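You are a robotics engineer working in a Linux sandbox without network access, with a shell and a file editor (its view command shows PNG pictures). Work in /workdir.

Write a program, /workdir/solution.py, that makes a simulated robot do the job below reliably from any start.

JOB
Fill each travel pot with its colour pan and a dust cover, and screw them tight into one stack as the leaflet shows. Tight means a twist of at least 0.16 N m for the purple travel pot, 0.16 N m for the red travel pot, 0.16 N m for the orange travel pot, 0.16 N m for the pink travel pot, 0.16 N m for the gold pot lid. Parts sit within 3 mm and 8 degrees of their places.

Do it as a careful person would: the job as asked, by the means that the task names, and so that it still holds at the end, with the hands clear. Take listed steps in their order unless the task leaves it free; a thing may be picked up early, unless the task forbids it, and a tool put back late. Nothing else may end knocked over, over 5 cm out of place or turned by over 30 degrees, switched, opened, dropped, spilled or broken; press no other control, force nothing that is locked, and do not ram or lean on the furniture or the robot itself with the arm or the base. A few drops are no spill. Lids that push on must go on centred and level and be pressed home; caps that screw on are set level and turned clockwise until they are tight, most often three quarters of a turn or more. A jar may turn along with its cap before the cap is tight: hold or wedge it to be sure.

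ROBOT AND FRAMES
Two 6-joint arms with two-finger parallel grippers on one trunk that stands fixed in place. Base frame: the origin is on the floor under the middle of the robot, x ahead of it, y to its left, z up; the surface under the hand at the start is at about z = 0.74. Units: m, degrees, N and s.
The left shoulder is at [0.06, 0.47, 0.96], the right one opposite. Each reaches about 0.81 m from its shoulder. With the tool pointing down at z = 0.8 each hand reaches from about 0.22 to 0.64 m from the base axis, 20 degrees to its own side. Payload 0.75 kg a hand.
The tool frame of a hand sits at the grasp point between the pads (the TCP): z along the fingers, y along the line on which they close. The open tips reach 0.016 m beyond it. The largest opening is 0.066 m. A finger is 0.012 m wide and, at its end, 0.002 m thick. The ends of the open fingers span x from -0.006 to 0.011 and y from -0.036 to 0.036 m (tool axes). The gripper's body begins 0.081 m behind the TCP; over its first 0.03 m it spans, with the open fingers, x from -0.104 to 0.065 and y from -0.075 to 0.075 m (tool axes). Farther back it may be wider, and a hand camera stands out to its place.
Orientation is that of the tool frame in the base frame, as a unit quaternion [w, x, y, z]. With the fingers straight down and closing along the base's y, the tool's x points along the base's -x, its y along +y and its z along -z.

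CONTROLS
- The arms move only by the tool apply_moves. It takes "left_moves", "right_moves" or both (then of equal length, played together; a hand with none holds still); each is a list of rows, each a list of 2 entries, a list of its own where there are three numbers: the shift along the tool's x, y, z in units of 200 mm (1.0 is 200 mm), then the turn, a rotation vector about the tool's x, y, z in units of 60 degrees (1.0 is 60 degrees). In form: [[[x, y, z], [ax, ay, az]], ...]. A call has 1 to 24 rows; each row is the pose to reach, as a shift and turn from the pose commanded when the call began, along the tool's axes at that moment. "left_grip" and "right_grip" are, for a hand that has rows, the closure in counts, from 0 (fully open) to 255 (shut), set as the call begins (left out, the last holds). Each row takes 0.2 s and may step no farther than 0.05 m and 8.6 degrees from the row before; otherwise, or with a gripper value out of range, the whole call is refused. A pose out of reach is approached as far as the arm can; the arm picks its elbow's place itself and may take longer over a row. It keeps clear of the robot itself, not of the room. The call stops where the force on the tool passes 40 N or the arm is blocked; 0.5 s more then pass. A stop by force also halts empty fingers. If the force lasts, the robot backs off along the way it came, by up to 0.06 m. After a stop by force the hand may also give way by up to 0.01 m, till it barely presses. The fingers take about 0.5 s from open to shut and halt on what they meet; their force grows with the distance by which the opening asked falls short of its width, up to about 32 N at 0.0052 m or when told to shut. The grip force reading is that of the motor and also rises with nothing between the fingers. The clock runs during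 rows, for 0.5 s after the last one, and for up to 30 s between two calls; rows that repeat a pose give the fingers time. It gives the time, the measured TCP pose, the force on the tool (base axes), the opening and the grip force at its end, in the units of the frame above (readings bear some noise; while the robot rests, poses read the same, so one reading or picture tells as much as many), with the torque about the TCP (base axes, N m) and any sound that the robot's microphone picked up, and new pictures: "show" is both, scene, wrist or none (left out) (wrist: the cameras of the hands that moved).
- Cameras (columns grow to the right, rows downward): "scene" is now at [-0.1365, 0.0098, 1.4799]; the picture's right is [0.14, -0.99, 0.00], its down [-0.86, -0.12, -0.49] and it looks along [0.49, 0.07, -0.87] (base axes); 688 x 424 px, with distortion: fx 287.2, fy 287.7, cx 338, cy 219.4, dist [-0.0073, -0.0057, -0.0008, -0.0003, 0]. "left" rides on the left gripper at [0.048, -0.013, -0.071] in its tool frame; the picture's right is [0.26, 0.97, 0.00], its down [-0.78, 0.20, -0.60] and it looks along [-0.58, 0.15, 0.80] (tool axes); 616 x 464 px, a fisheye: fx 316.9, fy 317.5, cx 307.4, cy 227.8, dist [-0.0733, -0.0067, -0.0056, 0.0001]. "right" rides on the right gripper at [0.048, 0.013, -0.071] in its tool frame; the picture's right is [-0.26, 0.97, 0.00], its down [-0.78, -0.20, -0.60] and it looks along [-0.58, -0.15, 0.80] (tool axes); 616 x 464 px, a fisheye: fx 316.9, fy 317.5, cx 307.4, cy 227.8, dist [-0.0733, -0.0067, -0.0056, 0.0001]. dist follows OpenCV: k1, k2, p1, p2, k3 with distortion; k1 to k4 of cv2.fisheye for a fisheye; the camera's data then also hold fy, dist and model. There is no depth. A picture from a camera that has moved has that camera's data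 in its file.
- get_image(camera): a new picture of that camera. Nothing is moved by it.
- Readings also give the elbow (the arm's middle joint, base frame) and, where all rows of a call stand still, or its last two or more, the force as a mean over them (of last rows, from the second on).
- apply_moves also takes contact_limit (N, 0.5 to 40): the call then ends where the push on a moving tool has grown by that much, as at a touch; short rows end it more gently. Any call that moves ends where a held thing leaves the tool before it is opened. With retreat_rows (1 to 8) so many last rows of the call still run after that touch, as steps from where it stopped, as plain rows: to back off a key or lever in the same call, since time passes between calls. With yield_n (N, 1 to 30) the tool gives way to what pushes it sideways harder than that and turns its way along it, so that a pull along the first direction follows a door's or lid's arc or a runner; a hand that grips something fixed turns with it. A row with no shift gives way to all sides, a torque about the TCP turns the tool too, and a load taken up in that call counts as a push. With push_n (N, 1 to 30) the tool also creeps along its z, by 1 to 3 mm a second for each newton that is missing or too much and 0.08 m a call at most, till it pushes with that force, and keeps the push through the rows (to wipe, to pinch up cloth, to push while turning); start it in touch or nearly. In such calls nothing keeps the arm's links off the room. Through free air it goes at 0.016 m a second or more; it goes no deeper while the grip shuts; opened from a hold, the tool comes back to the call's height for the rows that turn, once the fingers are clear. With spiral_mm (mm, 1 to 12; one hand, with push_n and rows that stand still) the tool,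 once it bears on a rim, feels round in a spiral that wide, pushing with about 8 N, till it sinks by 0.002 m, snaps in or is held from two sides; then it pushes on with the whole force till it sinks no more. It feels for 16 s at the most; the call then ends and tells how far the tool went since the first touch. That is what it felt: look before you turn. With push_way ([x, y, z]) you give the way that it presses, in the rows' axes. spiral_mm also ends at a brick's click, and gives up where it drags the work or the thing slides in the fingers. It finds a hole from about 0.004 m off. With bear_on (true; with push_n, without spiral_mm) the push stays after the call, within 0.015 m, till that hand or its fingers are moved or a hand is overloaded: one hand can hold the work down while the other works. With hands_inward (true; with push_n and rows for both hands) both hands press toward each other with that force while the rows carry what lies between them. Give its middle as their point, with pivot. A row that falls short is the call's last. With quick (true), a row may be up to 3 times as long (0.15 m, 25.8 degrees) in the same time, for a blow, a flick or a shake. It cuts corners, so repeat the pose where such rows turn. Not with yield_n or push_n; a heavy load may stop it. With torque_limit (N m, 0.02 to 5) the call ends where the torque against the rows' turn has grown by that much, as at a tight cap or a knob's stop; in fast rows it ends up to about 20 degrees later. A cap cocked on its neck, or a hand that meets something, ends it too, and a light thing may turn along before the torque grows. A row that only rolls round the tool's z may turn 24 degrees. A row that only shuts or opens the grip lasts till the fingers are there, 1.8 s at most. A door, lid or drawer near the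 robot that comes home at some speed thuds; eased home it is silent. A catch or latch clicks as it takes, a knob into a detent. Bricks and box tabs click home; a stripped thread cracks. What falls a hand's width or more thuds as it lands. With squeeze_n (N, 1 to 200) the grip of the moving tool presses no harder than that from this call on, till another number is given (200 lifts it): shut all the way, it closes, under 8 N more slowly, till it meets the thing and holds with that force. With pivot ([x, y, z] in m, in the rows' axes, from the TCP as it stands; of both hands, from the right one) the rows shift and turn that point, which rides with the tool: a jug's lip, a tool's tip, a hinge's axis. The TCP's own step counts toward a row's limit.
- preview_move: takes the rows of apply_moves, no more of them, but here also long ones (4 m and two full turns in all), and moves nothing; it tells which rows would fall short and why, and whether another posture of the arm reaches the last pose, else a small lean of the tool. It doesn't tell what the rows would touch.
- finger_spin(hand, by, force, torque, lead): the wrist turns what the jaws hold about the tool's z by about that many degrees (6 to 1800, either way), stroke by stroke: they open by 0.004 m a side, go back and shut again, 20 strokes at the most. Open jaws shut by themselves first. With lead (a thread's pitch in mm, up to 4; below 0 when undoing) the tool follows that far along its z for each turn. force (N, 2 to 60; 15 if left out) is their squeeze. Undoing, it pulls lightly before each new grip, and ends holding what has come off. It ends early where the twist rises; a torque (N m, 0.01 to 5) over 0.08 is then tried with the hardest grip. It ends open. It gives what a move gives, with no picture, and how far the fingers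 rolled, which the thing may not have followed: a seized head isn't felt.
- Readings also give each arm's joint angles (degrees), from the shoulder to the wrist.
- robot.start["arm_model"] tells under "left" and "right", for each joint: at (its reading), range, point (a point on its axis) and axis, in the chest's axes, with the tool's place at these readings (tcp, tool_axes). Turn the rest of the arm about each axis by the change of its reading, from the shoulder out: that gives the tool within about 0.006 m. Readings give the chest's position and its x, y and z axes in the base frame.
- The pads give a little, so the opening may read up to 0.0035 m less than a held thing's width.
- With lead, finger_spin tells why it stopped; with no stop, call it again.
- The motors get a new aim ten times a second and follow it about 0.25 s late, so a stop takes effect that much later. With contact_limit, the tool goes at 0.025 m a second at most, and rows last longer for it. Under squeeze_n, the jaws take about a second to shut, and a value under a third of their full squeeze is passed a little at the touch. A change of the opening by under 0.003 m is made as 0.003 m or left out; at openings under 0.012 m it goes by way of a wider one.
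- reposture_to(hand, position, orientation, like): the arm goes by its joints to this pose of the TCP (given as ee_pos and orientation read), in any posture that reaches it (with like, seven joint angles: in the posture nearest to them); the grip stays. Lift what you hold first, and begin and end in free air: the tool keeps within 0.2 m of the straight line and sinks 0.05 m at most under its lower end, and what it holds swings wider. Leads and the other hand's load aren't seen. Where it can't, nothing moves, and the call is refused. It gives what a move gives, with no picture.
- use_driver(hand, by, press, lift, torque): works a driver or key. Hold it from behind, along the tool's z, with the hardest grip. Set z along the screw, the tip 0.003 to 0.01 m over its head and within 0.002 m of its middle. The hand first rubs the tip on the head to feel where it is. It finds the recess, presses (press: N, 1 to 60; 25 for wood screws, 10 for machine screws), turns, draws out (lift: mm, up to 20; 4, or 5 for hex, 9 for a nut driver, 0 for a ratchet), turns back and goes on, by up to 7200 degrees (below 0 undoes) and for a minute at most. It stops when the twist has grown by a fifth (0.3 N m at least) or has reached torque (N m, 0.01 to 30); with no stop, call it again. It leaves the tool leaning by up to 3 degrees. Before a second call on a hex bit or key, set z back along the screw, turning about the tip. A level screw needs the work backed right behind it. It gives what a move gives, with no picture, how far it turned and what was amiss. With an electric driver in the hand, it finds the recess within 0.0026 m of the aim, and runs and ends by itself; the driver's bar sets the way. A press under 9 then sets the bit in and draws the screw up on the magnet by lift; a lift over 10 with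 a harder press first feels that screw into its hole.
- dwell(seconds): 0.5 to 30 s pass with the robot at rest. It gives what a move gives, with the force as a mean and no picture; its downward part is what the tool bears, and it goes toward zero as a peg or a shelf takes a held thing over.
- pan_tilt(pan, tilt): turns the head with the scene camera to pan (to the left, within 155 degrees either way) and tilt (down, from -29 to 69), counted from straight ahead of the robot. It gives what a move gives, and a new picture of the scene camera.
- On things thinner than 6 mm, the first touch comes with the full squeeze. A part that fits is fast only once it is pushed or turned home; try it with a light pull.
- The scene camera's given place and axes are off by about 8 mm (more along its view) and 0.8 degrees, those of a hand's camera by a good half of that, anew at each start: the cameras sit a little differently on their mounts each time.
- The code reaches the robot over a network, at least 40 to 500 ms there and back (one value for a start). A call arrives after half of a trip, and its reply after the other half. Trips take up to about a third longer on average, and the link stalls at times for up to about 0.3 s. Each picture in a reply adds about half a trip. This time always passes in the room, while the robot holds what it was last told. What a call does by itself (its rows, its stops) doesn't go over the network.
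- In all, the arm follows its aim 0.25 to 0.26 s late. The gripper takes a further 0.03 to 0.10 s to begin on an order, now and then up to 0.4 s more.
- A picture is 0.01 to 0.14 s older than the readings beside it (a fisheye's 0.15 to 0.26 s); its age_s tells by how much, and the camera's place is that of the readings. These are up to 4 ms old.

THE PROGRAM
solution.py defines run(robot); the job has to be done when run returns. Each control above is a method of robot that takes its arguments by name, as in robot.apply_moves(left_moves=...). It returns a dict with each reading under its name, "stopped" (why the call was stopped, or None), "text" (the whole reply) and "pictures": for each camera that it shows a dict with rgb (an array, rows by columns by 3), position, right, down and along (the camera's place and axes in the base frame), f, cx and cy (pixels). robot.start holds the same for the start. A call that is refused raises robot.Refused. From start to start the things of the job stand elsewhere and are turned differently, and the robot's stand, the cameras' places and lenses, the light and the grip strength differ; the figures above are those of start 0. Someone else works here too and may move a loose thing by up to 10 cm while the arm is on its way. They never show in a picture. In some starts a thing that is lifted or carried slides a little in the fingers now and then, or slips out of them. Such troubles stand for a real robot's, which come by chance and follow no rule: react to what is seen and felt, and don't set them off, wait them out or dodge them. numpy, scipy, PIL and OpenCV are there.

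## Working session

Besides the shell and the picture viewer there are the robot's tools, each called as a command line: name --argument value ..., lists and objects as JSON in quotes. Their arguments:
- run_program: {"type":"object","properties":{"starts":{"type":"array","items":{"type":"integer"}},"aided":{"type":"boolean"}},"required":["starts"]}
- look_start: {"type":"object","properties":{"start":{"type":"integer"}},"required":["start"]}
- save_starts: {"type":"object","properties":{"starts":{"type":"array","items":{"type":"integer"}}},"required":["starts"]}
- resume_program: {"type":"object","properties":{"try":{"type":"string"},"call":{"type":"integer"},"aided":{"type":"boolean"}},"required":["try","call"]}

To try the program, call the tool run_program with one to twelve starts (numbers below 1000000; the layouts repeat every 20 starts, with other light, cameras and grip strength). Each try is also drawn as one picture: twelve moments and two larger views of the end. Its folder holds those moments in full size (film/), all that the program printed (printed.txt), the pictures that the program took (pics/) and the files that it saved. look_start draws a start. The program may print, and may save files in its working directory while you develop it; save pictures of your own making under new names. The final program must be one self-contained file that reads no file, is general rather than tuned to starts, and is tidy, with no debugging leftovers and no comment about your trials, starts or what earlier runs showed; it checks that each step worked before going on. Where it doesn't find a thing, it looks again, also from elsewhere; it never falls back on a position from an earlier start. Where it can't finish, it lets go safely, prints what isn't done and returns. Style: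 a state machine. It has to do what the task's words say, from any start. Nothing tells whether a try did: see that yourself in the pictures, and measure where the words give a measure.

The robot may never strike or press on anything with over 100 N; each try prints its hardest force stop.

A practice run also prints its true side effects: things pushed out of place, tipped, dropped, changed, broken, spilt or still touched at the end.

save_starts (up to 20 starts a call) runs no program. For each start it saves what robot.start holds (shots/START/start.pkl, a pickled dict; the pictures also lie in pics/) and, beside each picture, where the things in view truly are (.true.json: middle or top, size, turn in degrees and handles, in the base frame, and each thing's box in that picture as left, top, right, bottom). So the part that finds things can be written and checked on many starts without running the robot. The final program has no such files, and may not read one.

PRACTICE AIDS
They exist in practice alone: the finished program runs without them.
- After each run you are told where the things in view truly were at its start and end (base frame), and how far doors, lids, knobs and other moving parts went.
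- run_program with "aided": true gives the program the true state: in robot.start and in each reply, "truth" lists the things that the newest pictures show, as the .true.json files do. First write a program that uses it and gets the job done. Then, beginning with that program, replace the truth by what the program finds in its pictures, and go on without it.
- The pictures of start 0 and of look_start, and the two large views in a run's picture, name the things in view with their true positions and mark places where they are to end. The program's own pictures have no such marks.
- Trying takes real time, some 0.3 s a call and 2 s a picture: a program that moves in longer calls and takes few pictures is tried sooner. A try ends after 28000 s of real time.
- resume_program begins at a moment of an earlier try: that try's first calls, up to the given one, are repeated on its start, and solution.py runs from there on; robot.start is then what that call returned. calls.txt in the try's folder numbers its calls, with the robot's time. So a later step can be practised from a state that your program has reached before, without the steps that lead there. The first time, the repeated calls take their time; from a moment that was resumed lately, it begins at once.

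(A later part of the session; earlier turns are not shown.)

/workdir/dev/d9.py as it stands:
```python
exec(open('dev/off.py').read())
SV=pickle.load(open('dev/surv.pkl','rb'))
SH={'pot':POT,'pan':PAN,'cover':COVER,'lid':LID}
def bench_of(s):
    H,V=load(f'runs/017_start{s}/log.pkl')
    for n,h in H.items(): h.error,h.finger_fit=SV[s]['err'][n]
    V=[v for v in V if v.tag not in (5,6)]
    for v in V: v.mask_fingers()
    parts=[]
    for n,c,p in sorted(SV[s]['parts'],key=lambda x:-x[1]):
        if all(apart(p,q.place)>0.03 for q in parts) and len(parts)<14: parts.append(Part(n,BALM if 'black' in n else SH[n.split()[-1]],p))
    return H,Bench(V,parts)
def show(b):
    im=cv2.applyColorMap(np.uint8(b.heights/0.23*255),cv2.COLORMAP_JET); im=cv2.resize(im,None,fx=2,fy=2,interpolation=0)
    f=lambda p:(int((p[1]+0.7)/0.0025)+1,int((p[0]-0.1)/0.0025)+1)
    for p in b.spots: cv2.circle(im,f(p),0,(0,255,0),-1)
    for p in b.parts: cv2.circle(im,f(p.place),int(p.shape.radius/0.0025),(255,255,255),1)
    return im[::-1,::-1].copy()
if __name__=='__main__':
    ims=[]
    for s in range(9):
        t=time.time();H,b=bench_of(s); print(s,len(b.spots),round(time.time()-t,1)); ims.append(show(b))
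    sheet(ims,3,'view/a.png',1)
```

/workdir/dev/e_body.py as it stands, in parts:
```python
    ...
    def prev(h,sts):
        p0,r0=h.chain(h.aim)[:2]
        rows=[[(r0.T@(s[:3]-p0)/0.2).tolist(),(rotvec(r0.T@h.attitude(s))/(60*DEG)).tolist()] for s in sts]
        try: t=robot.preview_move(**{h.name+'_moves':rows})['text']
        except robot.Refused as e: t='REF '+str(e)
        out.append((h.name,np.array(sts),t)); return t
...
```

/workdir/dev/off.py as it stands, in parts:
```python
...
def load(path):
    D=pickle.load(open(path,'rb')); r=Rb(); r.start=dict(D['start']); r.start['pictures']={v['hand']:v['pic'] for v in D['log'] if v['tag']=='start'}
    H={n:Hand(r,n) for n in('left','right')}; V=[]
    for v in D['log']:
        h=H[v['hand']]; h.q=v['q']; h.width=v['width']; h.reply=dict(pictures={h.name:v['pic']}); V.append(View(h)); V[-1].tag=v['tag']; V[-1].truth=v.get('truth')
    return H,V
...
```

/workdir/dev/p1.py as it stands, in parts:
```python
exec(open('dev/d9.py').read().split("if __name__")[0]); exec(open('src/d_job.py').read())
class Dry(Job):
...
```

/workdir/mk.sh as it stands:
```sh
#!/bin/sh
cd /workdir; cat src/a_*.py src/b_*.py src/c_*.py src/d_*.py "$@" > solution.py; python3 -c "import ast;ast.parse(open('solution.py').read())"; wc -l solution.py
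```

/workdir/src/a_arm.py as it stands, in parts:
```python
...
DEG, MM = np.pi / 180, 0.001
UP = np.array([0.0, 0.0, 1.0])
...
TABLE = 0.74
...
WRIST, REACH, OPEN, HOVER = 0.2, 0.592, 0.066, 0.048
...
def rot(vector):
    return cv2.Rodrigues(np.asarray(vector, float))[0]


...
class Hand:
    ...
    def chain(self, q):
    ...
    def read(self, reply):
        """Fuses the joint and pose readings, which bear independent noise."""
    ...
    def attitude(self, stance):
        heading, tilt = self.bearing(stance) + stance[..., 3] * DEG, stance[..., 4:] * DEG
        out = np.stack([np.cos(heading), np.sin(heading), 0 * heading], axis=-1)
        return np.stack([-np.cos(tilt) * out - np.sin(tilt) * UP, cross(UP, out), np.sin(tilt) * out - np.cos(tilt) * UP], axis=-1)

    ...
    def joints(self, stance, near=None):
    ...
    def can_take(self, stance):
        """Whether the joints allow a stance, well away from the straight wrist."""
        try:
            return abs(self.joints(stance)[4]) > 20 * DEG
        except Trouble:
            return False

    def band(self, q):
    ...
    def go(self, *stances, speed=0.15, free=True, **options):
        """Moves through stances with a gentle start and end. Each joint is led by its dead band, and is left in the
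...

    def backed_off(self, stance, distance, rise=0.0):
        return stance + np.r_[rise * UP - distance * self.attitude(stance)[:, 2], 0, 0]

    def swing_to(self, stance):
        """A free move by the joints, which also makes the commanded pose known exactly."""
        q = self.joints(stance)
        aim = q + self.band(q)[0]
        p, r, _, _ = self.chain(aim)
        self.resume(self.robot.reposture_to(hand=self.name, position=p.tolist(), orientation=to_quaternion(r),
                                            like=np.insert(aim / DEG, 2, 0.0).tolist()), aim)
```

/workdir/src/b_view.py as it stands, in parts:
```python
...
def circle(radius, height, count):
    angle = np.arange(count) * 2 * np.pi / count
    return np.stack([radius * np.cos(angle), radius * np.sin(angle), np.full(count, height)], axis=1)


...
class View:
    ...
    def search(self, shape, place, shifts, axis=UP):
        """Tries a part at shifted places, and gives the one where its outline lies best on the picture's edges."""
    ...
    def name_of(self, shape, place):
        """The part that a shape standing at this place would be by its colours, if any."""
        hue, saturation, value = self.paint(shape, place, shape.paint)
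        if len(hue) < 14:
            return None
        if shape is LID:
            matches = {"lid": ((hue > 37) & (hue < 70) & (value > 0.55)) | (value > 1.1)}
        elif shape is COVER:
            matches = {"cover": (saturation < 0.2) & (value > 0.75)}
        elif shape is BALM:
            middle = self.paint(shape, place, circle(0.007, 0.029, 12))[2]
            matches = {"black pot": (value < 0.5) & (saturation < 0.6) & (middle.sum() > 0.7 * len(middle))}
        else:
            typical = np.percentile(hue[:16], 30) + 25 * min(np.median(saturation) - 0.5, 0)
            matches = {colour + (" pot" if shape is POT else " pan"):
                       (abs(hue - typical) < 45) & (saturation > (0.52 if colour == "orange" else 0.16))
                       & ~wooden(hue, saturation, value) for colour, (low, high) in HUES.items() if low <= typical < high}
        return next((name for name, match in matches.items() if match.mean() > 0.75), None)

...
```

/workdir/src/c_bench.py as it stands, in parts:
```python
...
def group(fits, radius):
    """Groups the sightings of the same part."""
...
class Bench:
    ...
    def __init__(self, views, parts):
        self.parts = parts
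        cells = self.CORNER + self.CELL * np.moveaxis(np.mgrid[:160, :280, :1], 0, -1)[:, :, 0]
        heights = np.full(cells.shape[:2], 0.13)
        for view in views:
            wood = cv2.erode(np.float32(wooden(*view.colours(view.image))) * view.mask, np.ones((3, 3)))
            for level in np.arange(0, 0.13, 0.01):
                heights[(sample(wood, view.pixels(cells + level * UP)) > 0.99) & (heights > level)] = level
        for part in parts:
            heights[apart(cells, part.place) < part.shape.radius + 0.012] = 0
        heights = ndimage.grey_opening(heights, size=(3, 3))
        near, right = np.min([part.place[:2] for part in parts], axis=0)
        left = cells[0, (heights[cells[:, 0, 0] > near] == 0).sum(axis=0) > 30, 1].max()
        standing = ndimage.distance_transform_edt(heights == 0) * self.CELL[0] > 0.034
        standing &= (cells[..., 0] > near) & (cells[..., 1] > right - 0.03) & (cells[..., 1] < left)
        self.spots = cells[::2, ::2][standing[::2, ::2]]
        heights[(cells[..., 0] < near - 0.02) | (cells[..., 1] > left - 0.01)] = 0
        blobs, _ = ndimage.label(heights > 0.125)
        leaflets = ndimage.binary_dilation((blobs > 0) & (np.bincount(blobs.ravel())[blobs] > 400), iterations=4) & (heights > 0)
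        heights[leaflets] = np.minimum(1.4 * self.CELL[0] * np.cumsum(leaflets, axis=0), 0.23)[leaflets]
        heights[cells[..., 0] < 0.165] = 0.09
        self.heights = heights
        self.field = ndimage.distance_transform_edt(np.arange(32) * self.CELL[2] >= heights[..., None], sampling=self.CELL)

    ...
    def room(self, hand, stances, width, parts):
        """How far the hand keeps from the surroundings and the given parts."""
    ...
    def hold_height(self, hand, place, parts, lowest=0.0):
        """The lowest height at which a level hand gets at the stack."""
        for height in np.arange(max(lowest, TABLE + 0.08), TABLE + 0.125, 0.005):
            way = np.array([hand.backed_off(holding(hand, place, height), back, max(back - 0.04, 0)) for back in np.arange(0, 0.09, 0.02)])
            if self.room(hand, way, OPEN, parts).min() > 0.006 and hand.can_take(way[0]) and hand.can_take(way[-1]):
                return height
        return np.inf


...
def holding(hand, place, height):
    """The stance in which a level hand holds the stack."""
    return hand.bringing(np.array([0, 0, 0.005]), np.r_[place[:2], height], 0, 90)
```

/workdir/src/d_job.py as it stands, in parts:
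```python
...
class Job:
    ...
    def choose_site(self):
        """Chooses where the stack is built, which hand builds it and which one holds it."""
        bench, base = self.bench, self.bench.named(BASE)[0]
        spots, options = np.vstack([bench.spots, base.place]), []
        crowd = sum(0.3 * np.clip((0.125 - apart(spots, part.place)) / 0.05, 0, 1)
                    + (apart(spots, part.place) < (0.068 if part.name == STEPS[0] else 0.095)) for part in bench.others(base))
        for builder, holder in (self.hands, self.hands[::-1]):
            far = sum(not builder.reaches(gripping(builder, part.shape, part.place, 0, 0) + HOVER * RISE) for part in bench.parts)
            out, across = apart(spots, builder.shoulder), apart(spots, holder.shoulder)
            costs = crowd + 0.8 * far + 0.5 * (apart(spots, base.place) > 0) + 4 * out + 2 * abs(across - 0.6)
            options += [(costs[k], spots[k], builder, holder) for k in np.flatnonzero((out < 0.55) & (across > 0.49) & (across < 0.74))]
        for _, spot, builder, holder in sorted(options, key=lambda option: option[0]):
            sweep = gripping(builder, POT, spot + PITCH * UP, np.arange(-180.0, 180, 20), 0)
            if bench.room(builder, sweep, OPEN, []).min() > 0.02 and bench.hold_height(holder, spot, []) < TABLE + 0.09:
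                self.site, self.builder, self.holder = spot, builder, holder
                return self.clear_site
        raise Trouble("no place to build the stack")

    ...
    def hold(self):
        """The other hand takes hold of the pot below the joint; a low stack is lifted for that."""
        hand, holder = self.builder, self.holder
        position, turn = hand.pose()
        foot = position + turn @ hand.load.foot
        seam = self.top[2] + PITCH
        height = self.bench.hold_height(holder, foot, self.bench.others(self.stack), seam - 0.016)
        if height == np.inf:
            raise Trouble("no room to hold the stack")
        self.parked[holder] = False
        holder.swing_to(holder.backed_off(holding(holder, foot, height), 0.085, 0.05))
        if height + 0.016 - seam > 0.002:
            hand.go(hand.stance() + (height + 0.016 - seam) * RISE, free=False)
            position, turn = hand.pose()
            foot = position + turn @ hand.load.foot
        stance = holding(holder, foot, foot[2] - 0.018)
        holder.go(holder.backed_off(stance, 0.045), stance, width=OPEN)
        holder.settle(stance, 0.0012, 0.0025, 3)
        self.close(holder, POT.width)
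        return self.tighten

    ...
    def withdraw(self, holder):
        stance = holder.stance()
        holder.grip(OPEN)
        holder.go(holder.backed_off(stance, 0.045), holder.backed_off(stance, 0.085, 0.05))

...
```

```bash
cd /workdir && cat > dev/c2.py <<'EOF'
import pickle,re,numpy as np
D=pickle.load(open('runs/021_start1/prev.pkl','rb'))
for n,s,t in D:
    m=re.search(r'fall short: row ([\d, ]+)\((.*?);',t)
    rows=set(map(int,re.findall(r'\d+',m.group(1)))) if m else set()
    if s[-1,4]==90 or (n=='left' and rows): print(n[0],s[-1,1:4].round(2),'x %.2f..%.2f'%(s[1,0],s[-1,0]),''.join('X' if k+1 in rows else '.' for k in range(len(s))),m.group(2)[:50] if m else t[:30])
EOF
python3 dev/c2.py
```

```text
l [0.1  0.82 0.  ] x 0.43..0.24 .............XXXXXXXX row 14: the arm would meet the robot's body
l [0.05 0.82 0.  ] x 0.43..0.24 ..............XXXXXXX row 15: the arm would meet the robot's body
l [0.   0.82 0.  ] x 0.43..0.24 ...............XXXXXX row 16: the arm would meet the robot's body
l [-0.05  0.82  0.  ] x 0.43..0.24 ................XXXXX row 17: the arm would meet the robot's body
l [-0.1   0.82  0.  ] x 0.43..0.24 ................XXXXX row 17: the arm would meet the robot's body
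l [-0.15  0.82  0.  ] x 0.43..0.24 .................XXXX row 18: the arm would meet the robot's body
l [-0.2   0.82  0.  ] x 0.43..0.24 XXXXXXX..........XXXX row 1: joint 2 at its end (1 is at the shoulder)
l [-0.25  0.82  0.  ] x 0.43..0.24 XXXXXXXXXXXXXXXXXXXXX row 1: joint 2 at its end (1 is at the shoulder)
l [-0.3   0.82  0.  ] x 0.43..0.24 XXXXXXXXXXXXXXXXXXXXX row 1: joint 2 at its end (1 is at the shoulder)
l [0.1  0.86 0.  ] x 0.43..0.24 ...................XX row 20: the arm would meet the robot's body
l [0.05 0.86 0.  ] x 0.43..0.24 ...................XX row 20: the arm would meet the robot's body
l [0.   0.86 0.  ] x 0.43..0.24 ...................XX row 20: the arm would meet the robot's body
l [-0.05  0.86  0.  ] x 0.43..0.24 ...................XX row 20: the arm would meet the robot's body
l [-0.1   0.86  0.  ] x 0.43..0.24 ....................X row 21: the arm would meet the robot's body
l [-0.15  0.86  0.  ] x 0.43..0.24 ....................X row 21: the arm would meet the robot's body
l [-0.2   0.86  0.  ] x 0.43..0.24 X...................X row 1: joint 2 at its end (1 is at the shoulder)
l [-0.25  0.86  0.  ] x 0.43..0.24 XXXXXXXXXXXX........X row 1: joint 2 at its end (1 is at the shoulder)
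l [-0.3   0.86  0.  ] x 0.43..0.24 XXXXXXXXXXXXXXXXXXXXX row 1: joint 2 at its end (1 is at the shoulder)
l [   0.35    0.76 -150.  ] x 0.34..0.20 .............XXX row 14: the arm would meet the robot's body
l [   0.35    0.76 -120.  ] x 0.34..0.20 .............XXX row 14: the arm would meet the robot's body
l [  0.35   0.76 -90.  ] x 0.34..0.20 ...........XXXXX row 12: the arm would meet the robot's body
l [  0.35   0.76 -45.  ] x 0.34..0.20 ..........XXXXXX row 11: the arm would meet the robot's body
l [0.35 0.76 0.  ] x 0.34..0.20 ............XXXX row 13: the arm would meet the robot's body
l [ 0.35  0.76 45.  ] x 0.34..0.20 ............XXXX row 13: the arm would meet the robot's body
l [ 0.35  0.76 90.  ] x 0.34..0.20 ...........XXXXX row 12: the arm would meet the robot's body
l [  0.35   0.76 120.  ] x 0.34..0.20 ..........XXXXXX row 11: the arm would meet the robot's body
l [  0.35   0.76 150.  ] x 0.34..0.20 ...........XXXXX row 12: the arm would meet the robot's body
l [   0.25    0.76 -150.  ] x 0.34..0.20 .............XXX row 14: the arm would meet the robot's body
l [   0.25    0.76 -120.  ] x 0.34..0.20 ...............X row 16: the arm would meet the robot's body
l [  0.25   0.76 -90.  ] x 0.34..0.20 ............XXXX row 13: the arm would meet the robot's body
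l [  0.25   0.76 -45.  ] x 0.34..0.20 ..........XXXXXX row 11: the arm would meet the robot's body
l [0.25 0.76 0.  ] x 0.34..0.20 ...........XXXXX row 12: the arm would meet the robot's body
l [ 0.25  0.76 45.  ] x 0.34..0.20 ............XXXX row 13: the arm would meet the robot's body
l [ 0.25  0.76 90.  ] x 0.34..0.20 ............XXXX row 13: the arm would meet the robot's body
l [  0.25   0.76 120.  ] x 0.34..0.20 ..........XXXXXX row 11: the arm would meet the robot's body
l [  0.25   0.76 150.  ] x 0.34..0.20 ..........XXXXXX row 11: the arm would meet the robot's body
l [   0.15    0.76 -150.  ] x 0.34..0.20 .............XXX row 14: the arm would meet the robot's body
l [   0.15    0.76 -120.  ] x 0.34..0.20 ...............X row 16: the arm would meet the robot's body
l [  0.15   0.76 -90.  ] x 0.34..0.20 .............XXX row 14: the arm would meet the robot's body
l [  0.15   0.76 -45.  ] x 0.34..0.20 ..........XXXXXX row 11: the arm would meet the robot's body
l [0.15 0.76 0.  ] x 0.34..0.20 ...........XXXXX row 12: the arm would meet the robot's body
l [ 0.15  0.76 45.  ] x 0.34..0.20 ............XXXX row 13: the arm would meet the robot's body
l [ 0.15  0.76 90.  ] x 0.34..0.20 .............XXX row 14: the arm would meet the robot's body
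l [  0.15   0.76 120.  ] x 0.34..0.20 ...........XXXXX row 12: the arm would meet the robot's body
l [  0.15   0.76 150.  ] x 0.34..0.20 ..........XXXXXX row 11: the arm would meet the robot's body
l [ 5.0e-02  7.6e-01 -1.5e+02] x 0.34..0.20 ............XXXX row 13: the arm would meet the robot's body
l [ 5.0e-02  7.6e-01 -1.2e+02] x 0.34..0.20 ..............XX row 15: the arm would meet the robot's body
l [ 5.0e-02  7.6e-01 -9.0e+01] x 0.34..0.20 .............XXX row 14: the arm would meet the robot's body
l [  0.05   0.76 -45.  ] x 0.34..0.20 ..........XXXXXX row 11: the arm would meet the robot's body
l [0.05 0.76 0.  ] x 0.34..0.20 ...........XXXXX row 12: the arm would meet the robot's body
l [ 0.05  0.76 45.  ] x 0.34..0.20 ............XXXX row 13: the arm would meet the robot's body
l [5.0e-02 7.6e-01 9.0e+01] x 0.34..0.20 .............XXX row 14: the arm would meet the robot's body
l [5.0e-02 7.6e-01 1.2e+02] x 0.34..0.20 ...........XXXXX row 12: the arm would meet the robot's body
l [5.0e-02 7.6e-01 1.5e+02] x 0.34..0.20 ..........XXXXXX row 11: the arm would meet the robot's body
l [-5.0e-02  7.6e-01 -1.5e+02] x 0.34..0.20 ............XXXX row 13: the arm would meet the robot's body
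l [-5.0e-02  7.6e-01 -1.2e+02] x 0.34..0.20 ..............XX row 15: the arm would meet the robot's body
l [-5.0e-02  7.6e-01 -9.0e+01] x 0.34..0.20 ..............XX row 15: the arm would meet the robot's body
l [ -0.05   0.76 -45.  ] x 0.34..0.20 ..........XXXXXX row 11: the arm would meet the robot's body
l [-0.05  0.76  0.  ] x 0.34..0.20 ...........XXXXX row 12: the arm would meet the robot's body
l [-0.05  0.76 45.  ] x 0.34..0.20 ............XXXX row 13: the arm would meet the robot's body
l [-5.0e-02  7.6e-01  9.0e+01] x 0.34..0.20 .............XXX row 14: the arm would meet the robot's body
l [-5.0e-02  7.6e-01  1.2e+02] x 0.34..0.20 ...........XXXXX row 12: the arm would meet the robot's body
l [-5.0e-02  7.6e-01  1.5e+02] x 0.34..0.20 ..........XXXXXX row 11: the arm would meet the robot's body
r [-0.1   0.82 -0.  ] x 0.43..0.24 .............XXXXXXXX row 14: the arm would meet the robot's body
r [-0.05  0.82 -0.  ] x 0.43..0.24 ..............XXXXXXX row 15: the arm would meet the robot's body
r [-0.    0.82 -0.  ] x 0.43..0.24 ...............XXXXXX row 16: the arm would meet the robot's body
r [ 0.05  0.82 -0.  ] x 0.43..0.24 ................XXXXX row 17: the arm would meet the robot's body
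r [ 0.1   0.82 -0.  ] x 0.43..0.24 ................XXXXX row 17: the arm would meet the robot's body
r [ 0.15  0.82 -0.  ] x 0.43..0.24 .................XXXX row 18: the arm would meet the robot's body
r [ 0.2   0.82 -0.  ] x 0.43..0.24 XXXXXXX..........XXXX row 1: joint 2 at its end (1 is at the shoulder)
r [ 0.25  0.82 -0.  ] x 0.43..0.24 XXXXXXXXXXXXXXXXXXXXX row 1: joint 2 at its end (1 is at the shoulder)
r [ 0.3   0.82 -0.  ] x 0.43..0.24 XXXXXXXXXXXXXXXXXXXXX row 1: joint 2 at its end (1 is at the shoulder)
r [-0.1   0.86 -0.  ] x 0.43..0.24 ...................XX row 20: the arm would meet the robot's body
r [-0.05  0.86 -0.  ] x 0.43..0.24 ...................XX row 20: the arm would meet the robot's body
r [-0.    0.86 -0.  ] x 0.43..0.24 ...................XX row 20: the arm would meet the robot's body
r [ 0.05  0.86 -0.  ] x 0.43..0.24 ...................XX row 20: the arm would meet the robot's body
r [ 0.1   0.86 -0.  ] x 0.43..0.24 ....................X row 21: the arm would meet the robot's body
r [ 0.15  0.86 -0.  ] x 0.43..0.24 ....................X row 21: the arm would meet the robot's body
r [ 0.2   0.86 -0.  ] x 0.43..0.24 X...................X row 1: joint 2 at its end (1 is at the shoulder)
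r [ 0.25  0.86 -0.  ] x 0.43..0.24 XXXXXXXXXXXX........X row 1: joint 2 at its end (1 is at the shoulder)
r [ 0.3   0.86 -0.  ] x 0.43..0.24 XXXXXXXXXXXXXXXXXXXXX row 1: joint 2 at its end (1 is at the shoulder)
```

```bash
cd /workdir && python3 - <<'EOF'
import re
def sub(f,a,b):
    s=open(f).read(); assert s.count(a)==1,(f,a,s.count(a)); open(f,'w').write(s.replace(a,b))
sub('src/b_view.py','(saturation < 0.2) & (value > 0.75)','(saturation < 0.2) & (value > 0.55)')
sub('src/c_bench.py','heights[cells[..., 0] < 0.165] = 0.09','heights[cells[..., 0] < 0.175] = 0.1')
sub('src/a_arm.py','''        """Whether the joints allow a stance, well away from the straight wrist."""
        try:
            return abs(self.joints(stance)[4]) > 20 * DEG
        except Trouble:
            return False
''','''        """Whether the joints allow a stance, with the wrist well bent and clear of the robot's front."""
        try:
            q = self.joints(stance)
        except Trouble:
            return False
        wrist = self.chain(q)[3][4]
        return abs(q[4]) > 20 * DEG and wrist[0] + 0.6 * (wrist[2] - 0.82) > 0.225
''')
sub('src/a_arm.py','''    def backed_off(self, stance, distance, rise=0.0):
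        return stance + np.r_[rise * UP - distance * self.attitude(stance)[:, 2], 0, 0]
''','''    def way_out(self, stance):
        """Stances that lead a level hand back from what it holds, upward, and then toward its own side."""
        way = [stance + np.r_[rise * UP - back * self.attitude(stance)[:, 2], 0, 0] for back, rise in (
            (0, 0), (0.022, 0), (0.045, 0), (0.065, 0.025), (0.085, 0.05), (0.085, 0.11))]
        way[-1][:3] = self.shoulder + rot(self.side * 20 * DEG * UP) @ (way[-1][:3] - self.shoulder)
        return np.array(way)
''')
sub('src/c_bench.py','''            way = np.array([hand.backed_off(holding(hand, place, height), back, max(back - 0.04, 0)) for back in np.arange(0, 0.09, 0.02)])
            if self.room(hand, way, OPEN, parts).min() > 0.006 and hand.can_take(way[0]) and hand.can_take(way[-1]):
''','''            way = hand.way_out(holding(hand, place, height))
            if self.room(hand, way, OPEN, parts).min() > 0.006 and all(map(hand.can_take, way)):
''')
sub('src/d_job.py','holder.swing_to(holder.backed_off(holding(holder, foot, height), 0.085, 0.05))','holder.swing_to(holder.way_out(holding(holder, foot, height))[-1])')
sub('src/d_job.py','holder.go(holder.backed_off(stance, 0.045), stance, width=OPEN)','holder.go(*holder.way_out(stance)[-2::-1], width=OPEN)')
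sub('src/d_job.py','holder.go(holder.backed_off(stance, 0.045), holder.backed_off(stance, 0.085, 0.05))','holder.go(*holder.way_out(stance)[1:])')
sub('src/d_job.py','''bench.room(builder, sweep, OPEN, []).min() > 0.02 and bench.hold_height(holder, spot, []) < TABLE + 0.09:''',
'''bench.room(builder, sweep, OPEN, []).min() > 0.02 and all(
                    bench.hold_height(holder, spot + shift, []) < TABLE + 0.09 for shift in circle(0.012, 0, 4)):''')
sub('src/d_job.py','np.flatnonzero((out < 0.55) & (across > 0.49) & (across < 0.74))]','np.flatnonzero((out < 0.55) & (across > 0.49) & (across < 0.73) & (spots[:, 0] > 0.3))]')
EOF
cat dev/p1.py; python3 -c "
import pickle
s=pickle.load(open('dev/surv.pkl','rb')); print(type(s), list(s)[:20])"
```

```text
exec(open('dev/d9.py').read().split("if __name__")[0]); exec(open('src/d_job.py').read())
class Dry(Job):
    def __init__(s,H,b):
        s.hands=list(H.values()); s.bench=b; s.done=0; s.stack=None; s.out=[]
    def pick(s,hand,part,st): s.held=part; s.out.append(f'{hand.name[0]}:{part.name}@{st[3]:.0f}/{st[4]:.0f}')
    def put(s,hand,spot,swing): s.held.place=spot; s.out[-1]+=f'->{spot[:2]}'
    def set_on(s):
        s.bench.parts.remove(s.held); s.done+=1; s.stack.height=pots_on(s.done)*PITCH+POT.height
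        if s.held.shape in (POT,LID):
            h=s.bench.hold_height(s.holder,s.site,s.bench.others(s.stack),TABLE+PITCH*pots_on(s.done)-0.016); s.out.append(f'H{h and round(h,3)}')
        return s.fetch
    fill=set_on
    def finish(s): pass
for s in map(int,sys.argv[1:]):
    H,b=bench_of(s)
    if len(b.parts)<14: continue
    j=Dry(H,b); st=j.choose_site; t=time.time()
    try:
        while st and len(j.out)<60: st=st()
    except Trouble as e: print('TROUBLE',e)
    print(s,j.builder.name,j.site[:2],len(j.out)-18,'%.0fs'%(time.time()-t),' '.join(o for o in j.out if '->' in o or o[0]=='H'))
<class 'dict'> [0, 1, 2, 3, 4, 5, 6, 7, 8, 9]
```

```bash
cd /workdir && ./mk.sh dev/hook.py && python3 dev/p1.py 0 1 2 3 5 6 7 8 9 2>&1 | cut -c1-420
```

```text
1272 solution.py
0 right [ 0.45 -0.13] 9 2s r:cover@0/0->[ 0.56 -0.2 ] r:black pot@0/8->[ 0.45 -0.13] l:purple pot@0/0->[0.36 0.03] H0.825 l:red pot@0/0->[0.29 0.07] H0.825 l:red pan@0/15->[0.35 0.04] l:orange pot@0/0->[0.29 0.07] H0.825 l:pink pot@0/8->[0.33 0.05] H0.826 l:pink pan@0/0->[0.41 0.  ] l:cover@0/0->[0.33 0.05] H0.851
1 right [ 0.34 -0.14] 8 1s r:black pot@0/0->[ 0.34 -0.14] H0.82 l:purple pan@0/33->[ 0.42 -0.01] H0.82 l:red pan@0/0->[0.35 0.04] r:orange pot@0/15->[ 0.59 -0.22] H0.82 r:orange pan@0/8->[ 0.54 -0.14] r:cover@0/21->[ 0.53 -0.12] l:pink pot@0/0->[0.39 0.01] H0.826 r:cover@-10/45->[ 0.57 -0.19] H0.851
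2 left [0.33 0.2 ] 8 2s l:pink pot@0/0->[0.35 0.01] r:black pot@-40/45->[0.33 0.2 ] r:purple pot@0/0->[ 0.31 -0.06] H0.825 H0.825 l:cover@0/15->[0.45 0.03] H0.82 r:orange pan@0/0->[ 0.31 -0.06] r:cover@0/27->[0.47 0.05] H0.826 r:pink pan@0/0->[0.41 0.  ] r:cover@-120/8->[ 0.32 -0.06] H0.851
3 right [ 0.45 -0.09] 6 2s r:black pot@0/0->[ 0.45 -0.09] H0.84 r:purple pan@0/15->[ 0.58 -0.2 ] r:red pot@0/33->[ 0.54 -0.14] H0.84 l:orange pot@0/0->[0.33 0.05] H0.84 H0.826 l:cover@20/0->[0.37 0.02] l:lid@0/21->[0.4  0.01] H0.851
5 right [ 0.45 -0.09] 6 2s r:black pot@0/8->[ 0.45 -0.09] r:purple pot@0/8->[ 0.54 -0.14] H0.825 l:red pot@0/8->[ 0.34 -0.07] H0.825 H0.82 l:pink pot@0/33->[ 0.38 -0.01] H0.826 r:cover@0/21->[ 0.56 -0.17] l:lid@0/0->[0.36 0.03] H0.851
6 left [0.37 0.06] 8 2s l:black pot@0/0->[0.37 0.06] H0.82 r:purple pan@0/0->[ 0.29 -0.03] H0.82 r:red pan@0/0->[ 0.34 -0.04] H0.82 l:orange pan@0/27->[0.53 0.12] r:cover@0/0->[ 0.29 -0.07] H0.826 r:pink pan@0/0->[ 0.35 -0.04] r:cover@0/0->[ 0.35 -0.04] r:lid@0/21->[ 0.31 -0.05] H0.851
7 right [ 0.42 -0.08] 9 2s r:cover@0/0->[ 0.52 -0.13] r:black pot@0/0->[ 0.42 -0.08] l:purple pot@0/0->[0.31 0.01] H0.825 l:red pot@0/8->[ 0.31 -0.04] H0.825 l:orange pot@0/27->[ 0.31 -0.02] H0.825 l:pink pot@0/0->[0.3  0.06] H0.826 r:pink pan@0/15->[ 0.53 -0.12] l:cover@10/0->[0.34 0.04] l:lid@0/8->[0.35 0.03] H0.851
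8 right [ 0.39 -0.15] 7 2s r:purple pan@0/0->[ 0.49 -0.2 ] r:black pot@0/0->[ 0.39 -0.15] H0.825 l:red pot@0/15->[ 0.41 -0.04] H0.825 l:orange pot@0/0->[ 0.38 -0.02] H0.825 r:pink pot@0/27->[ 0.54 -0.14] H0.826 l:cover@0/0->[0.38 0.02] l:lid@0/0->[0.3  0.06] H0.851
9 right [ 0.38 -0.18] 11 2s r:red pan@0/0->[ 0.48 -0.21] r:black pot@-10/39->[ 0.38 -0.18] l:purple pot@0/21->[ 0.47 -0.05] H0.83 r:purple pan@0/27->[ 0.57 -0.21] r:red pot@0/8->[ 0.55 -0.15] H0.83 r:cover@0/21->[ 0.57 -0.18] H0.83 r:orange pan@0/15->[ 0.62 -0.3 ] r:cover@0/33->[ 0.52 -0.11] l:pink pot@0/0->[0.38 0.02] H0.826 l:cover@0/33->[ 0.49 -0.07] r:lid@-80/15->[ 0.38 -0.06] H0.851
```

run_program --starts '[6,8,10,14]' --aided true

```text
start 6: the program ran to its end; ended at 889 s after 423 calls; force stops 0; side effects: stack lid is still touched; picture: runs/022_start6/film.png
truly, at the start (base frame, m): black balm pot middle [0.349, 0.034, 0.756], turned 28.0 degrees; purple colour pan middle [0.422, -0.055, 0.745], turned 53.0 degrees; dust cover middle [0.412, -0.146, 0.745], turned -176.0 degrees; red colour pan middle [0.356, -0.055, 0.745], turned 4.0 degrees; dust cover middle [0.277, 0.115, 0.745], turned -16.0 degrees; orange colour pan middle [0.592, 0.071, 0.745], turned -89.0 degrees; dust cover middle [0.473, 0.087, 0.745], turned -162.0 degrees; pink colour pan middle [0.482, -0.168, 0.745], turned -116.0 degrees; dust cover middle [0.325, -0.136, 0.745], turned 107.0 degrees; purple travel pot middle [0.399, 0.143, 0.756], turned 86.0 degrees; red travel pot middle [0.497, 0.169, 0.756], turned -33.0 degrees; orange travel pot middle [0.31, 0.196, 0.756], turned -34.0 degrees; pink travel pot middle [0.298, 0.29, 0.756], turned -95.0 degrees; gold pot lid middle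 [0.517, -0.013, 0.746], turned -142.0 degrees; toss basket middle [0.508, 0.535, 0.768], turned -90.0 degrees; micellar water bottle middle [0.328, -0.32, 0.791], turned -90.0 degrees
truly, at the end (base frame, m): black balm pot middle [0.37, 0.061, 0.756], turned -124.0 degrees; dust cover middle [0.37, 0.06, 0.867], turned -174.0 degrees; pink colour pan middle [0.369, 0.063, 0.856], turned -105.0 degrees; purple travel pot middle [0.37, 0.061, 0.781], turned -108.0 degrees; red travel pot middle [0.37, 0.061, 0.806], turned 133.0 degrees; orange travel pot middle [0.37, 0.061, 0.831], turned 150.0 degrees; pink travel pot middle [0.37, 0.061, 0.857], turned -166.0 degrees; gold pot lid middle [0.365, 0.089, 0.907], turned 44.0 degrees; micellar water bottle middle [0.328, -0.32, 0.791], turned -90.0 degrees; white bottle cap middle [0.398, -0.32, 0.749], turned -90.0 degrees; bamboo caddy middle [0.428, -0.475, 0.756], turned -90.0 degrees; cotton pad jar middle [0.478, -0.315, 0.773], turned -90.0 degrees; leaflet middle [0.76, 0.032, 0.873], turned -91.0 degrees; bamboo jar lid middle [0.568, -0.31, 0.747], turned -90.0 degrees; face brush middle [0.623, -0.41, 0.787], turned -90.0 degrees
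[(12, 'the lid has slid in the fingers')]
done 12 calls 423 views 66 real 1312

start 8: the program ran to its end; ended at 412 s after 192 calls; force stops 0; side effects: none; picture: runs/022_start8/film.png
truly, at the start (base frame, m): black balm pot middle [0.41, -0.053, 0.756], turned 32.0 degrees; purple colour pan middle [0.423, -0.148, 0.745], turned 53.0 degrees; dust cover middle [0.547, -0.154, 0.745], turned 95.0 degrees; red colour pan middle [0.289, -0.237, 0.745], turned 3.0 degrees; dust cover middle [0.451, -0.262, 0.745], turned -98.0 degrees; orange colour pan middle [0.307, -0.036, 0.745], turned -106.0 degrees; dust cover middle [0.379, -0.283, 0.745], turned 93.0 degrees; pink colour pan middle [0.486, -0.073, 0.745], turned 67.0 degrees; dust cover middle [0.411, 0.044, 0.745], turned 12.0 degrees; purple travel pot middle [0.285, -0.123, 0.756], turned 97.0 degrees; red travel pot middle [0.576, 0.11, 0.756], turned 10.0 degrees; orange travel pot middle [0.453, 0.149, 0.756], turned -143.0 degrees; pink travel pot middle [0.573, -0.042, 0.756], turned -89.0 degrees; gold pot lid middle [0.3, 0.084, 0.746], turned 117.0 degrees; micellar water bottle middle [0.328, -0.37, 0.791], turned -90.0 degrees; cotton pad jar middle [0.478, -0.365, 0.773], turned -90.0 degrees
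truly, at the end (base frame, m): black balm pot middle [0.388, -0.147, 0.756], turned -10.0 degrees; dust cover middle [0.547, -0.154, 0.745], turned 95.0 degrees; orange colour pan middle [0.307, -0.036, 0.745], turned -106.0 degrees; dust cover middle [0.387, -0.147, 0.816], turned 108.0 degrees; pink colour pan middle [0.486, -0.073, 0.745], turned 67.0 degrees; dust cover middle [0.411, 0.044, 0.745], turned 12.0 degrees; purple travel pot middle [0.388, -0.147, 0.781], turned 18.0 degrees; red travel pot middle [0.388, -0.147, 0.806], turned -69.0 degrees; orange travel pot middle [0.522, 0.161, 0.756], turned -139.0 degrees; pink travel pot middle [0.573, -0.042, 0.756], turned -89.0 degrees; gold pot lid middle [0.3, 0.084, 0.746], turned 117.0 degrees; micellar water bottle middle [0.328, -0.37, 0.791], turned -90.0 degrees; white bottle cap middle [0.398, -0.37, 0.749], turned -90.0 degrees; cotton pad jar middle [0.478, -0.365, 0.773], turned -90.0 degrees; toss basket middle [0.508, 0.485, 0.768], turned -90.0 degrees; bamboo caddy middle [0.428, -0.525, 0.756], turned -90.0 degrees
[(6, 'a part is not where it was')]
done 6 calls 192 views 37 real 590

start 10: the program ran to its end; ended at 270 s after 108 calls; force stops 0; side effects: none; picture: runs/022_start10/film.png
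truly, at the start (base frame, m): black balm pot middle [0.459, 0.011, 0.756], turned -76.0 degrees; purple colour pan middle [0.555, 0.027, 0.745], turned 1.0 degrees; dust cover middle [0.516, -0.316, 0.745], turned 55.0 degrees; red colour pan middle [0.543, -0.055, 0.745], turned -125.0 degrees; dust cover middle [0.317, -0.257, 0.745], turned -105.0 degrees; orange colour pan middle [0.545, -0.135, 0.745], turned -149.0 degrees; dust cover middle [0.307, -0.054, 0.745], turned -28.0 degrees; pink colour pan middle [0.501, -0.197, 0.745], turned -77.0 degrees; dust cover middle [0.408, -0.067, 0.745], turned -131.0 degrees; purple travel pot middle [0.339, 0.122, 0.756], turned 132.0 degrees; red travel pot middle [0.472, 0.184, 0.756], turned 100.0 degrees; orange travel pot middle [0.401, -0.178, 0.756], turned 66.0 degrees; pink travel pot middle [0.629, 0.167, 0.756], turned 180.0 degrees; gold pot lid middle [0.309, -0.16, 0.746], turned -50.0 degrees; toss basket middle [0.508, 0.435, 0.768], turned -90.0 degrees; micellar water bottle middle [0.328, -0.42, 0.791], turned -90.0 degrees
truly, at the end (base frame, m): black balm pot middle [0.411, -0.051, 0.756], turned 143.0 degrees; purple colour pan middle [0.555, 0.027, 0.745], turned 1.0 degrees; dust cover middle [0.516, -0.316, 0.745], turned 55.0 degrees; red colour pan middle [0.543, -0.055, 0.745], turned -125.0 degrees; dust cover middle [0.317, -0.257, 0.745], turned -105.0 degrees; orange colour pan middle [0.545, -0.135, 0.745], turned -149.0 degrees; dust cover middle [0.307, -0.054, 0.745], turned -28.0 degrees; pink colour pan middle [0.501, -0.197, 0.745], turned -77.0 degrees; dust cover middle [0.32, 0.029, 0.745], turned -118.0 degrees; purple travel pot middle [0.411, -0.051, 0.781],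 turned -47.0 degrees; red travel pot middle [0.472, 0.184, 0.756], turned 100.0 degrees; orange travel pot middle [0.401, -0.178, 0.756], turned 66.0 degrees; pink travel pot middle [0.629, 0.167, 0.756], turned 180.0 degrees; gold pot lid middle [0.309, -0.16, 0.746], turned -50.0 degrees; leaflet middle [0.748, -0.117, 0.873], turned -80.0 degrees; toss basket middle [0.508, 0.435, 0.768], turned -90.0 degrees
[(1, 'a joint is at its end')]
done 1 calls 108 views 22 real 368

start 14: the program ran to its end; ended at 742 s after 371 calls; force stops 0; side effects: stack pink pan is still touched; picture: runs/022_start14/film.png
truly, at the start (base frame, m): black balm pot middle [0.508, -0.052, 0.756], turned -179.0 degrees; purple colour pan middle [0.446, -0.124, 0.745], turned 118.0 degrees; dust cover middle [0.348, -0.264, 0.745], turned -99.0 degrees; red colour pan middle [0.592, -0.276, 0.745], turned -48.0 degrees; dust cover middle [0.617, -0.11, 0.745], turned -67.0 degrees; orange colour pan middle [0.474, -0.261, 0.745], turned -175.0 degrees; dust cover middle [0.486, 0.023, 0.745], turned 169.0 degrees; pink colour pan middle [0.413, -0.063, 0.745], turned -80.0 degrees; dust cover middle [0.391, 0.027, 0.745], turned -55.0 degrees; purple travel pot middle [0.543, -0.167, 0.756], turned 76.0 degrees; red travel pot middle [0.61, 0.086, 0.756], turned -77.0 degrees; orange travel pot middle [0.513, 0.133, 0.756], turned -46.0 degrees; pink travel pot middle [0.375, 0.111, 0.756], turned -66.0 degrees; gold pot lid middle [0.6, 0.01, 0.746], turned 6.0 degrees; micellar water bottle middle [0.378, -0.42, 0.791], turned -90.0 degrees; white bottle cap middle [0.448, -0.42, 0.749], turned -90.0 degrees
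truly, at the end (base frame, m): black balm pot middle [0.352, -0.149, 0.756], turned 112.0 degrees; dust cover middle [0.617, -0.11, 0.745], turned -67.0 degrees; pink colour pan middle [0.37, -0.128, 0.898], turned -81.0 degrees; purple travel pot middle [0.352, -0.149, 0.781], turned -12.0 degrees; red travel pot middle [0.352, -0.149, 0.806], turned 180.0 degrees; orange travel pot middle [0.352, -0.149, 0.831], turned -142.0 degrees; pink travel pot middle [0.352, -0.149, 0.857], turned -141.0 degrees; gold pot lid middle [0.6, 0.01, 0.746], turned 6.0 degrees; micellar water bottle middle [0.378, -0.42, 0.791], turned -90.0 degrees; white bottle cap middle [0.448, -0.42, 0.749], turned -90.0 degrees; cotton pad jar middle [0.528, -0.415, 0.773], turned -90.0 degrees; pink lip cream middle [0.513, 0.555, 0.773], turned -98.0 degrees; toss basket middle [0.558, 0.435, 0.768], turned -90.0 degrees; bamboo jar lid middle [0.618, -0.41, 0.747], turned -90.0 degrees; brown lip cream middle [0.588, 0.555, 0.789], turned -83.0 degrees; leaflet middle [0.813, -0.094, 0.873], turned -78.0 degrees
[(10, 'the pink pan has slid in the fingers')]
done 10 calls 371 views 56 real 1128
```

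```bash
cd /workdir && cat > dev/sum.py <<'EOF'
import sys,re,glob
def summ(path):
    out=[];cur=None
    for l in open(path):
        l=l.rstrip()
        m=re.match(r'([A-Z_]+) (\d+) (.*?) ?real',l)
        if m:
            if m.group(1) in('FETCH','LOOK_AT_STACK'): continue
            cur=[f'{m.group(1)}{m.group(2)} {m.group(3)}'.strip()]; out.append(cur); n=0; continue
        if cur is None: continue
        m=re.match(r'\s+held: support (\S+) foot \[(.*?)\] d \[(.*?)\] axis \[(.*?)\] was \[(.*?)\]',l)
        if m:
            d=list(map(float,m.group(3).split())); a=list(map(float,m.group(4).split())); w=list(map(float,m.group(5).split()))
            cur.append('held%s d(%.1f,%.1f) a(%.1f,%.1f)'%(m.group(1),d[0],d[2],a[0]-w[0],a[1]-w[1])); continue
        m=re.match(r'\s+(find_top|find_part): support (\S+) .* moved \[(.*?)\]',l)
        if m: cur.append('%s%s(%s)'%(m.group(1)[5:],m.group(2),','.join('%.1f'%float(x) for x in m.group(3).split()))); continue
        m=re.match(r'\s+filling: support (\S+) \[(.*?)\]',l)
        if m: cur.append('fill%s(%s)'%(m.group(1),','.join('%.1f'%float(x) for x in m.group(2).split()))); continue
        m=re.match(r'\s+roll (\S+) lag (\S+)',l)
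        if m:
            a,g=float(m.group(1)),float(m.group(2))
            if a>0: cur.append('%.1f'%g if a<=20 else 'R%.1f'%g)
            elif a<-20: cur.append('|')
            continue
        if l.startswith(('TROUBLE','site','NOTE')): cur.append(l)
        m=re.match(r'\s+#\d+.*\] +(\[?[\'"].*|[a-zA-Z].*)$',l)
        if m and not m.group(1).startswith('M ['): cur.append('!'+m.group(1)[:160])
    return out
for p in sorted(glob.glob(f'runs/{sys.argv[1]}*/trace.txt')):
    print('==',p)
    for c in summ(p):
        s=' '.join(c)
        if len(sys.argv)<3 or re.search(sys.argv[2],s): print(s)
EOF
python3 dev/sum.py 022_start6; python3 dev/sum.py 022_start14 'TIGHT|SET_ON|FILL|PUT'
```

```text
== runs/022_start6/trace.txt
SURVEY0
CHOOSE_SITE0 site [0.37 0.06 0.74] left
CLEAR_SITE0
PICK0 left black pot part0.77(-1.0,0.5,0.4)
PUT0 left held0.73 d(-0.3,0.2) a(0.5,0.1)
CLEAR_SITE0
PICK0 left purple pot part0.97(-1.3,0.8,-0.1)
SET_ON0 held0.99 d(-1.1,-0.7) a(0.4,-0.2) top1.00(1.9,-0.1,0.6) R0.4
HOLD0
TIGHTEN0 | 0.4 0.9 0.8 0.2 0.8 0.3 0.2 0.3 0.3 0.5 0.2 1.9 2.2 2.0 4.6
SET_DOWN0
INSPECT0 top0.95(-1.6,-0.7,-1.1)
STAGE1 purple pan
PICK1 right purple pan part1.00(1.1,0.7,0.7)
PUT1 right held1.00 d(0.8,-0.2) a(-0.6,0.8)
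PICK1 left purple pan part1.00(-0.2,0.0,0.3)
FILL1 held1.00 d(0.8,-1.0) a(-0.2,0.0) top0.96(0.4,0.2,-0.1)
INSPECT1 top0.98(0.7,0.2,-0.2) fill1.00(-0.5,-0.4,9.9)
PICK2 left cover part1.00(-0.4,0.4,0.1)
FILL2 held0.90 d(-0.1,-0.5) a(1.2,0.6) top1.00(-0.7,-0.5,-0.2)
INSPECT2 top0.98(0.0,-0.1,0.6) fill0.98(0.4,-0.2,21.2)
PICK3 left red pot part0.97(-1.2,0.5,1.4)
SET_ON3 held0.99 d(-0.9,1.1) a(0.6,-0.2) top0.82(-0.2,0.8,-0.4) R0.2
HOLD3
TIGHTEN3 | 0.6 0.5 0.5 0.4 0.7 0.5 0.3 0.3 0.4 0.3 0.5 2.1 2.2 4.2
SET_DOWN3
INSPECT3 top0.93(1.1,-1.1,-2.0)
STAGE4 red pan
PICK4 right red pan part1.00(0.1,0.2,0.1)
PUT4 right held0.86 d(0.3,-1.0) a(-0.6,0.9)
PICK4 left red pan part1.00(0.5,0.7,0.2)
FILL4 held0.91 d(0.2,-0.5) a(0.1,0.5) top1.00(0.4,0.4,-0.8)
INSPECT4 top1.00(-0.0,0.3,-0.6) fill0.95(0.3,-0.0,10.0)
PICK5 left cover part1.00(-0.8,0.7,0.0)
FILL5 held0.89 d(-0.9,0.0) a(1.1,-1.1) top1.00(0.2,-0.3,-0.5)
INSPECT5 top1.00(-0.5,0.4,-0.5) fill1.00(0.9,-0.1,21.0)
PICK6 left orange pot part0.94(-0.3,0.2,0.5)
SET_ON6 held0.98 d(0.1,-0.1) a(0.4,-0.0) top0.82(-0.3,-0.4,-0.4) R0.4
HOLD6
TIGHTEN6 | 0.2 0.4 0.6 0.8 0.5 0.7 0.4 0.5 0.8 0.6 0.3 0.6 0.5 0.5 0.6 0.6 | 1.4 2.2 2.2 2.5 4.2
SET_DOWN6
INSPECT6 top0.85(1.2,1.2,-1.6)
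STAGE7 orange pan
PICK7 left orange pan part1.00(-0.0,-0.2,0.0)
PUT7 left held1.00 d(0.3,-0.8) a(0.1,0.1)
PICK7 left orange pan part1.00(1.9,0.1,-0.6)
FILL7 held0.91 d(0.5,-0.8) a(0.1,-0.2) top0.96(0.0,-0.1,-0.8)
INSPECT7 top1.00(0.8,-0.1,-0.8) fill0.94(0.1,-0.1,10.0)
STAGE8 cover
PICK8 right cover part1.00(0.8,0.0,0.4)
PUT8 right held0.82 d(0.2,-0.3) a(0.1,-1.1)
PICK8 left cover part1.00(0.8,-0.4,2.4)
FILL8 held0.96 d(1.5,0.4) a(1.1,-0.2) top1.00(0.1,-0.2,0.1)
INSPECT8 top1.00(-0.5,-0.5,0.2) fill1.00(0.6,0.4,20.9)
PICK9 left pink pot part0.93(-1.1,1.5,0.4)
SET_ON9 held0.96 d(-1.0,-0.2) a(0.3,-0.1) top0.89(-0.3,0.5,-0.2) R0.7
HOLD9
TIGHTEN9 | 0.7 0.6 0.6 0.5 0.6 0.8 0.5 0.5 0.6 0.3 0.8 1.0 2.1 2.1 3.6
SET_DOWN9
INSPECT9 top0.93(1.7,2.3,-2.7)
STAGE10 pink pan
PICK10 right pink pan part1.00(-0.2,1.1,-1.1)
PUT10 right held0.58 d(0.8,-3.3) a(-1.3,-1.8)
PICK10 left pink pan part1.00(1.8,-0.6,1.4)
FILL10 held0.83 d(2.5,-0.6) a(-1.2,1.1) top0.94(0.3,1.0,-1.2)
INSPECT10 top0.78(0.5,-0.5,-1.2) fill0.94(-0.4,1.3,10.2)
STAGE11 cover
PICK11 right cover part1.00(0.3,-0.3,0.4)
PUT11 right held0.86 d(-0.2,-0.4) a(0.2,0.3)
PICK11 left cover part1.00(-0.3,-0.9,0.1)
FILL11 held0.78 d(-1.3,-0.7) a(1.5,0.3) top0.98(-0.7,-0.2,-1.4)
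INSPECT11 top0.86(0.2,0.1,0.0) fill0.97(0.8,-0.9,21.1)
STAGE12 lid
PICK12 right lid part0.85(0.5,1.1,-1.7)
PUT12 right held0.90 d(-0.5,-0.3) a(-0.2,0.3)
PICK12 left lid part0.76(1.8,-0.7,-2.6)
SET_ON12 held0.83 d(0.2,0.7) a(3.2,-0.1) TROUBLE the lid has slid in the fingers
RECOVER12
== runs/022_start14/trace.txt
PUT0 right held0.76 d(-1.4,3.4) a(-1.0,0.1)
SET_ON0 held1.00 d(-0.3,0.3) a(0.5,-0.4) top1.00(0.8,1.9,0.7) R0.5
TIGHTEN0 | 0.1 0.7 0.5 0.4 0.3 0.1 0.5 0.3 0.5 0.3 0.9 2.2 2.5 4.0
FILL1 held0.85 d(2.0,-1.2) a(-0.8,-0.9) top0.82(-0.1,-0.5,0.5)
FILL2 held0.91 d(1.1,-0.3) a(0.3,-0.1) top0.90(-1.1,0.2,0.5)
PUT3 left held0.94 d(-1.0,-1.4) a(0.2,0.5)
SET_ON3 held1.00 d(0.2,2.1) a(0.7,0.0) top0.89(-0.6,-0.4,0.0) R0.7
TIGHTEN3 | 0.6 0.7 0.6 0.7 0.8 0.2 0.5 0.5 0.5 0.8 0.9 2.3 1.7 2.7 2.8 2.7 2.9 3.5
FILL4 held0.85 d(-0.6,-1.1) a(-0.7,0.1) top1.00(-0.1,-0.3,0.1)
PUT5 left held0.91 d(0.4,-0.7) a(0.6,-0.3)
FILL5 held0.85 d(-1.4,0.9) a(0.8,-0.3) top0.98(0.0,-0.1,0.2)
PUT6 left held0.98 d(0.2,0.1) a(0.2,0.2)
SET_ON6 held0.99 d(0.1,0.9) a(0.6,0.0) top0.93(0.6,0.4,-0.1) R0.3
TIGHTEN6 | 0.7 0.8 0.8 0.5 0.3 0.9 0.3 0.7 0.7 0.7 0.7 2.6 2.6 3.3 2.3 3.4
FILL7 held0.87 d(2.1,-2.2) a(-1.3,-0.7) top0.92(0.0,0.1,-1.1)
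PUT8 left held0.87 d(0.5,0.1) a(1.1,0.3)
FILL8 held0.90 d(0.4,0.8) a(0.2,0.2) top0.86(-0.0,0.5,-0.8)
PUT9 left held0.99 d(-0.1,0.1) a(0.4,0.6)
SET_ON9 held0.99 d(0.1,-0.8) a(0.3,0.4) top0.78(-0.1,0.1,-0.5) R0.8
TIGHTEN9 | 0.7 0.8 0.9 0.8 0.9 0.8 0.6 0.6 0.9 0.5 1.2 2.5 2.7 3.2 2.1 2.9 2.4 4.0
FILL10 held0.82 d(4.1,-6.8) a(-4.3,-0.5) TROUBLE the pink pan has slid in the fingers
```

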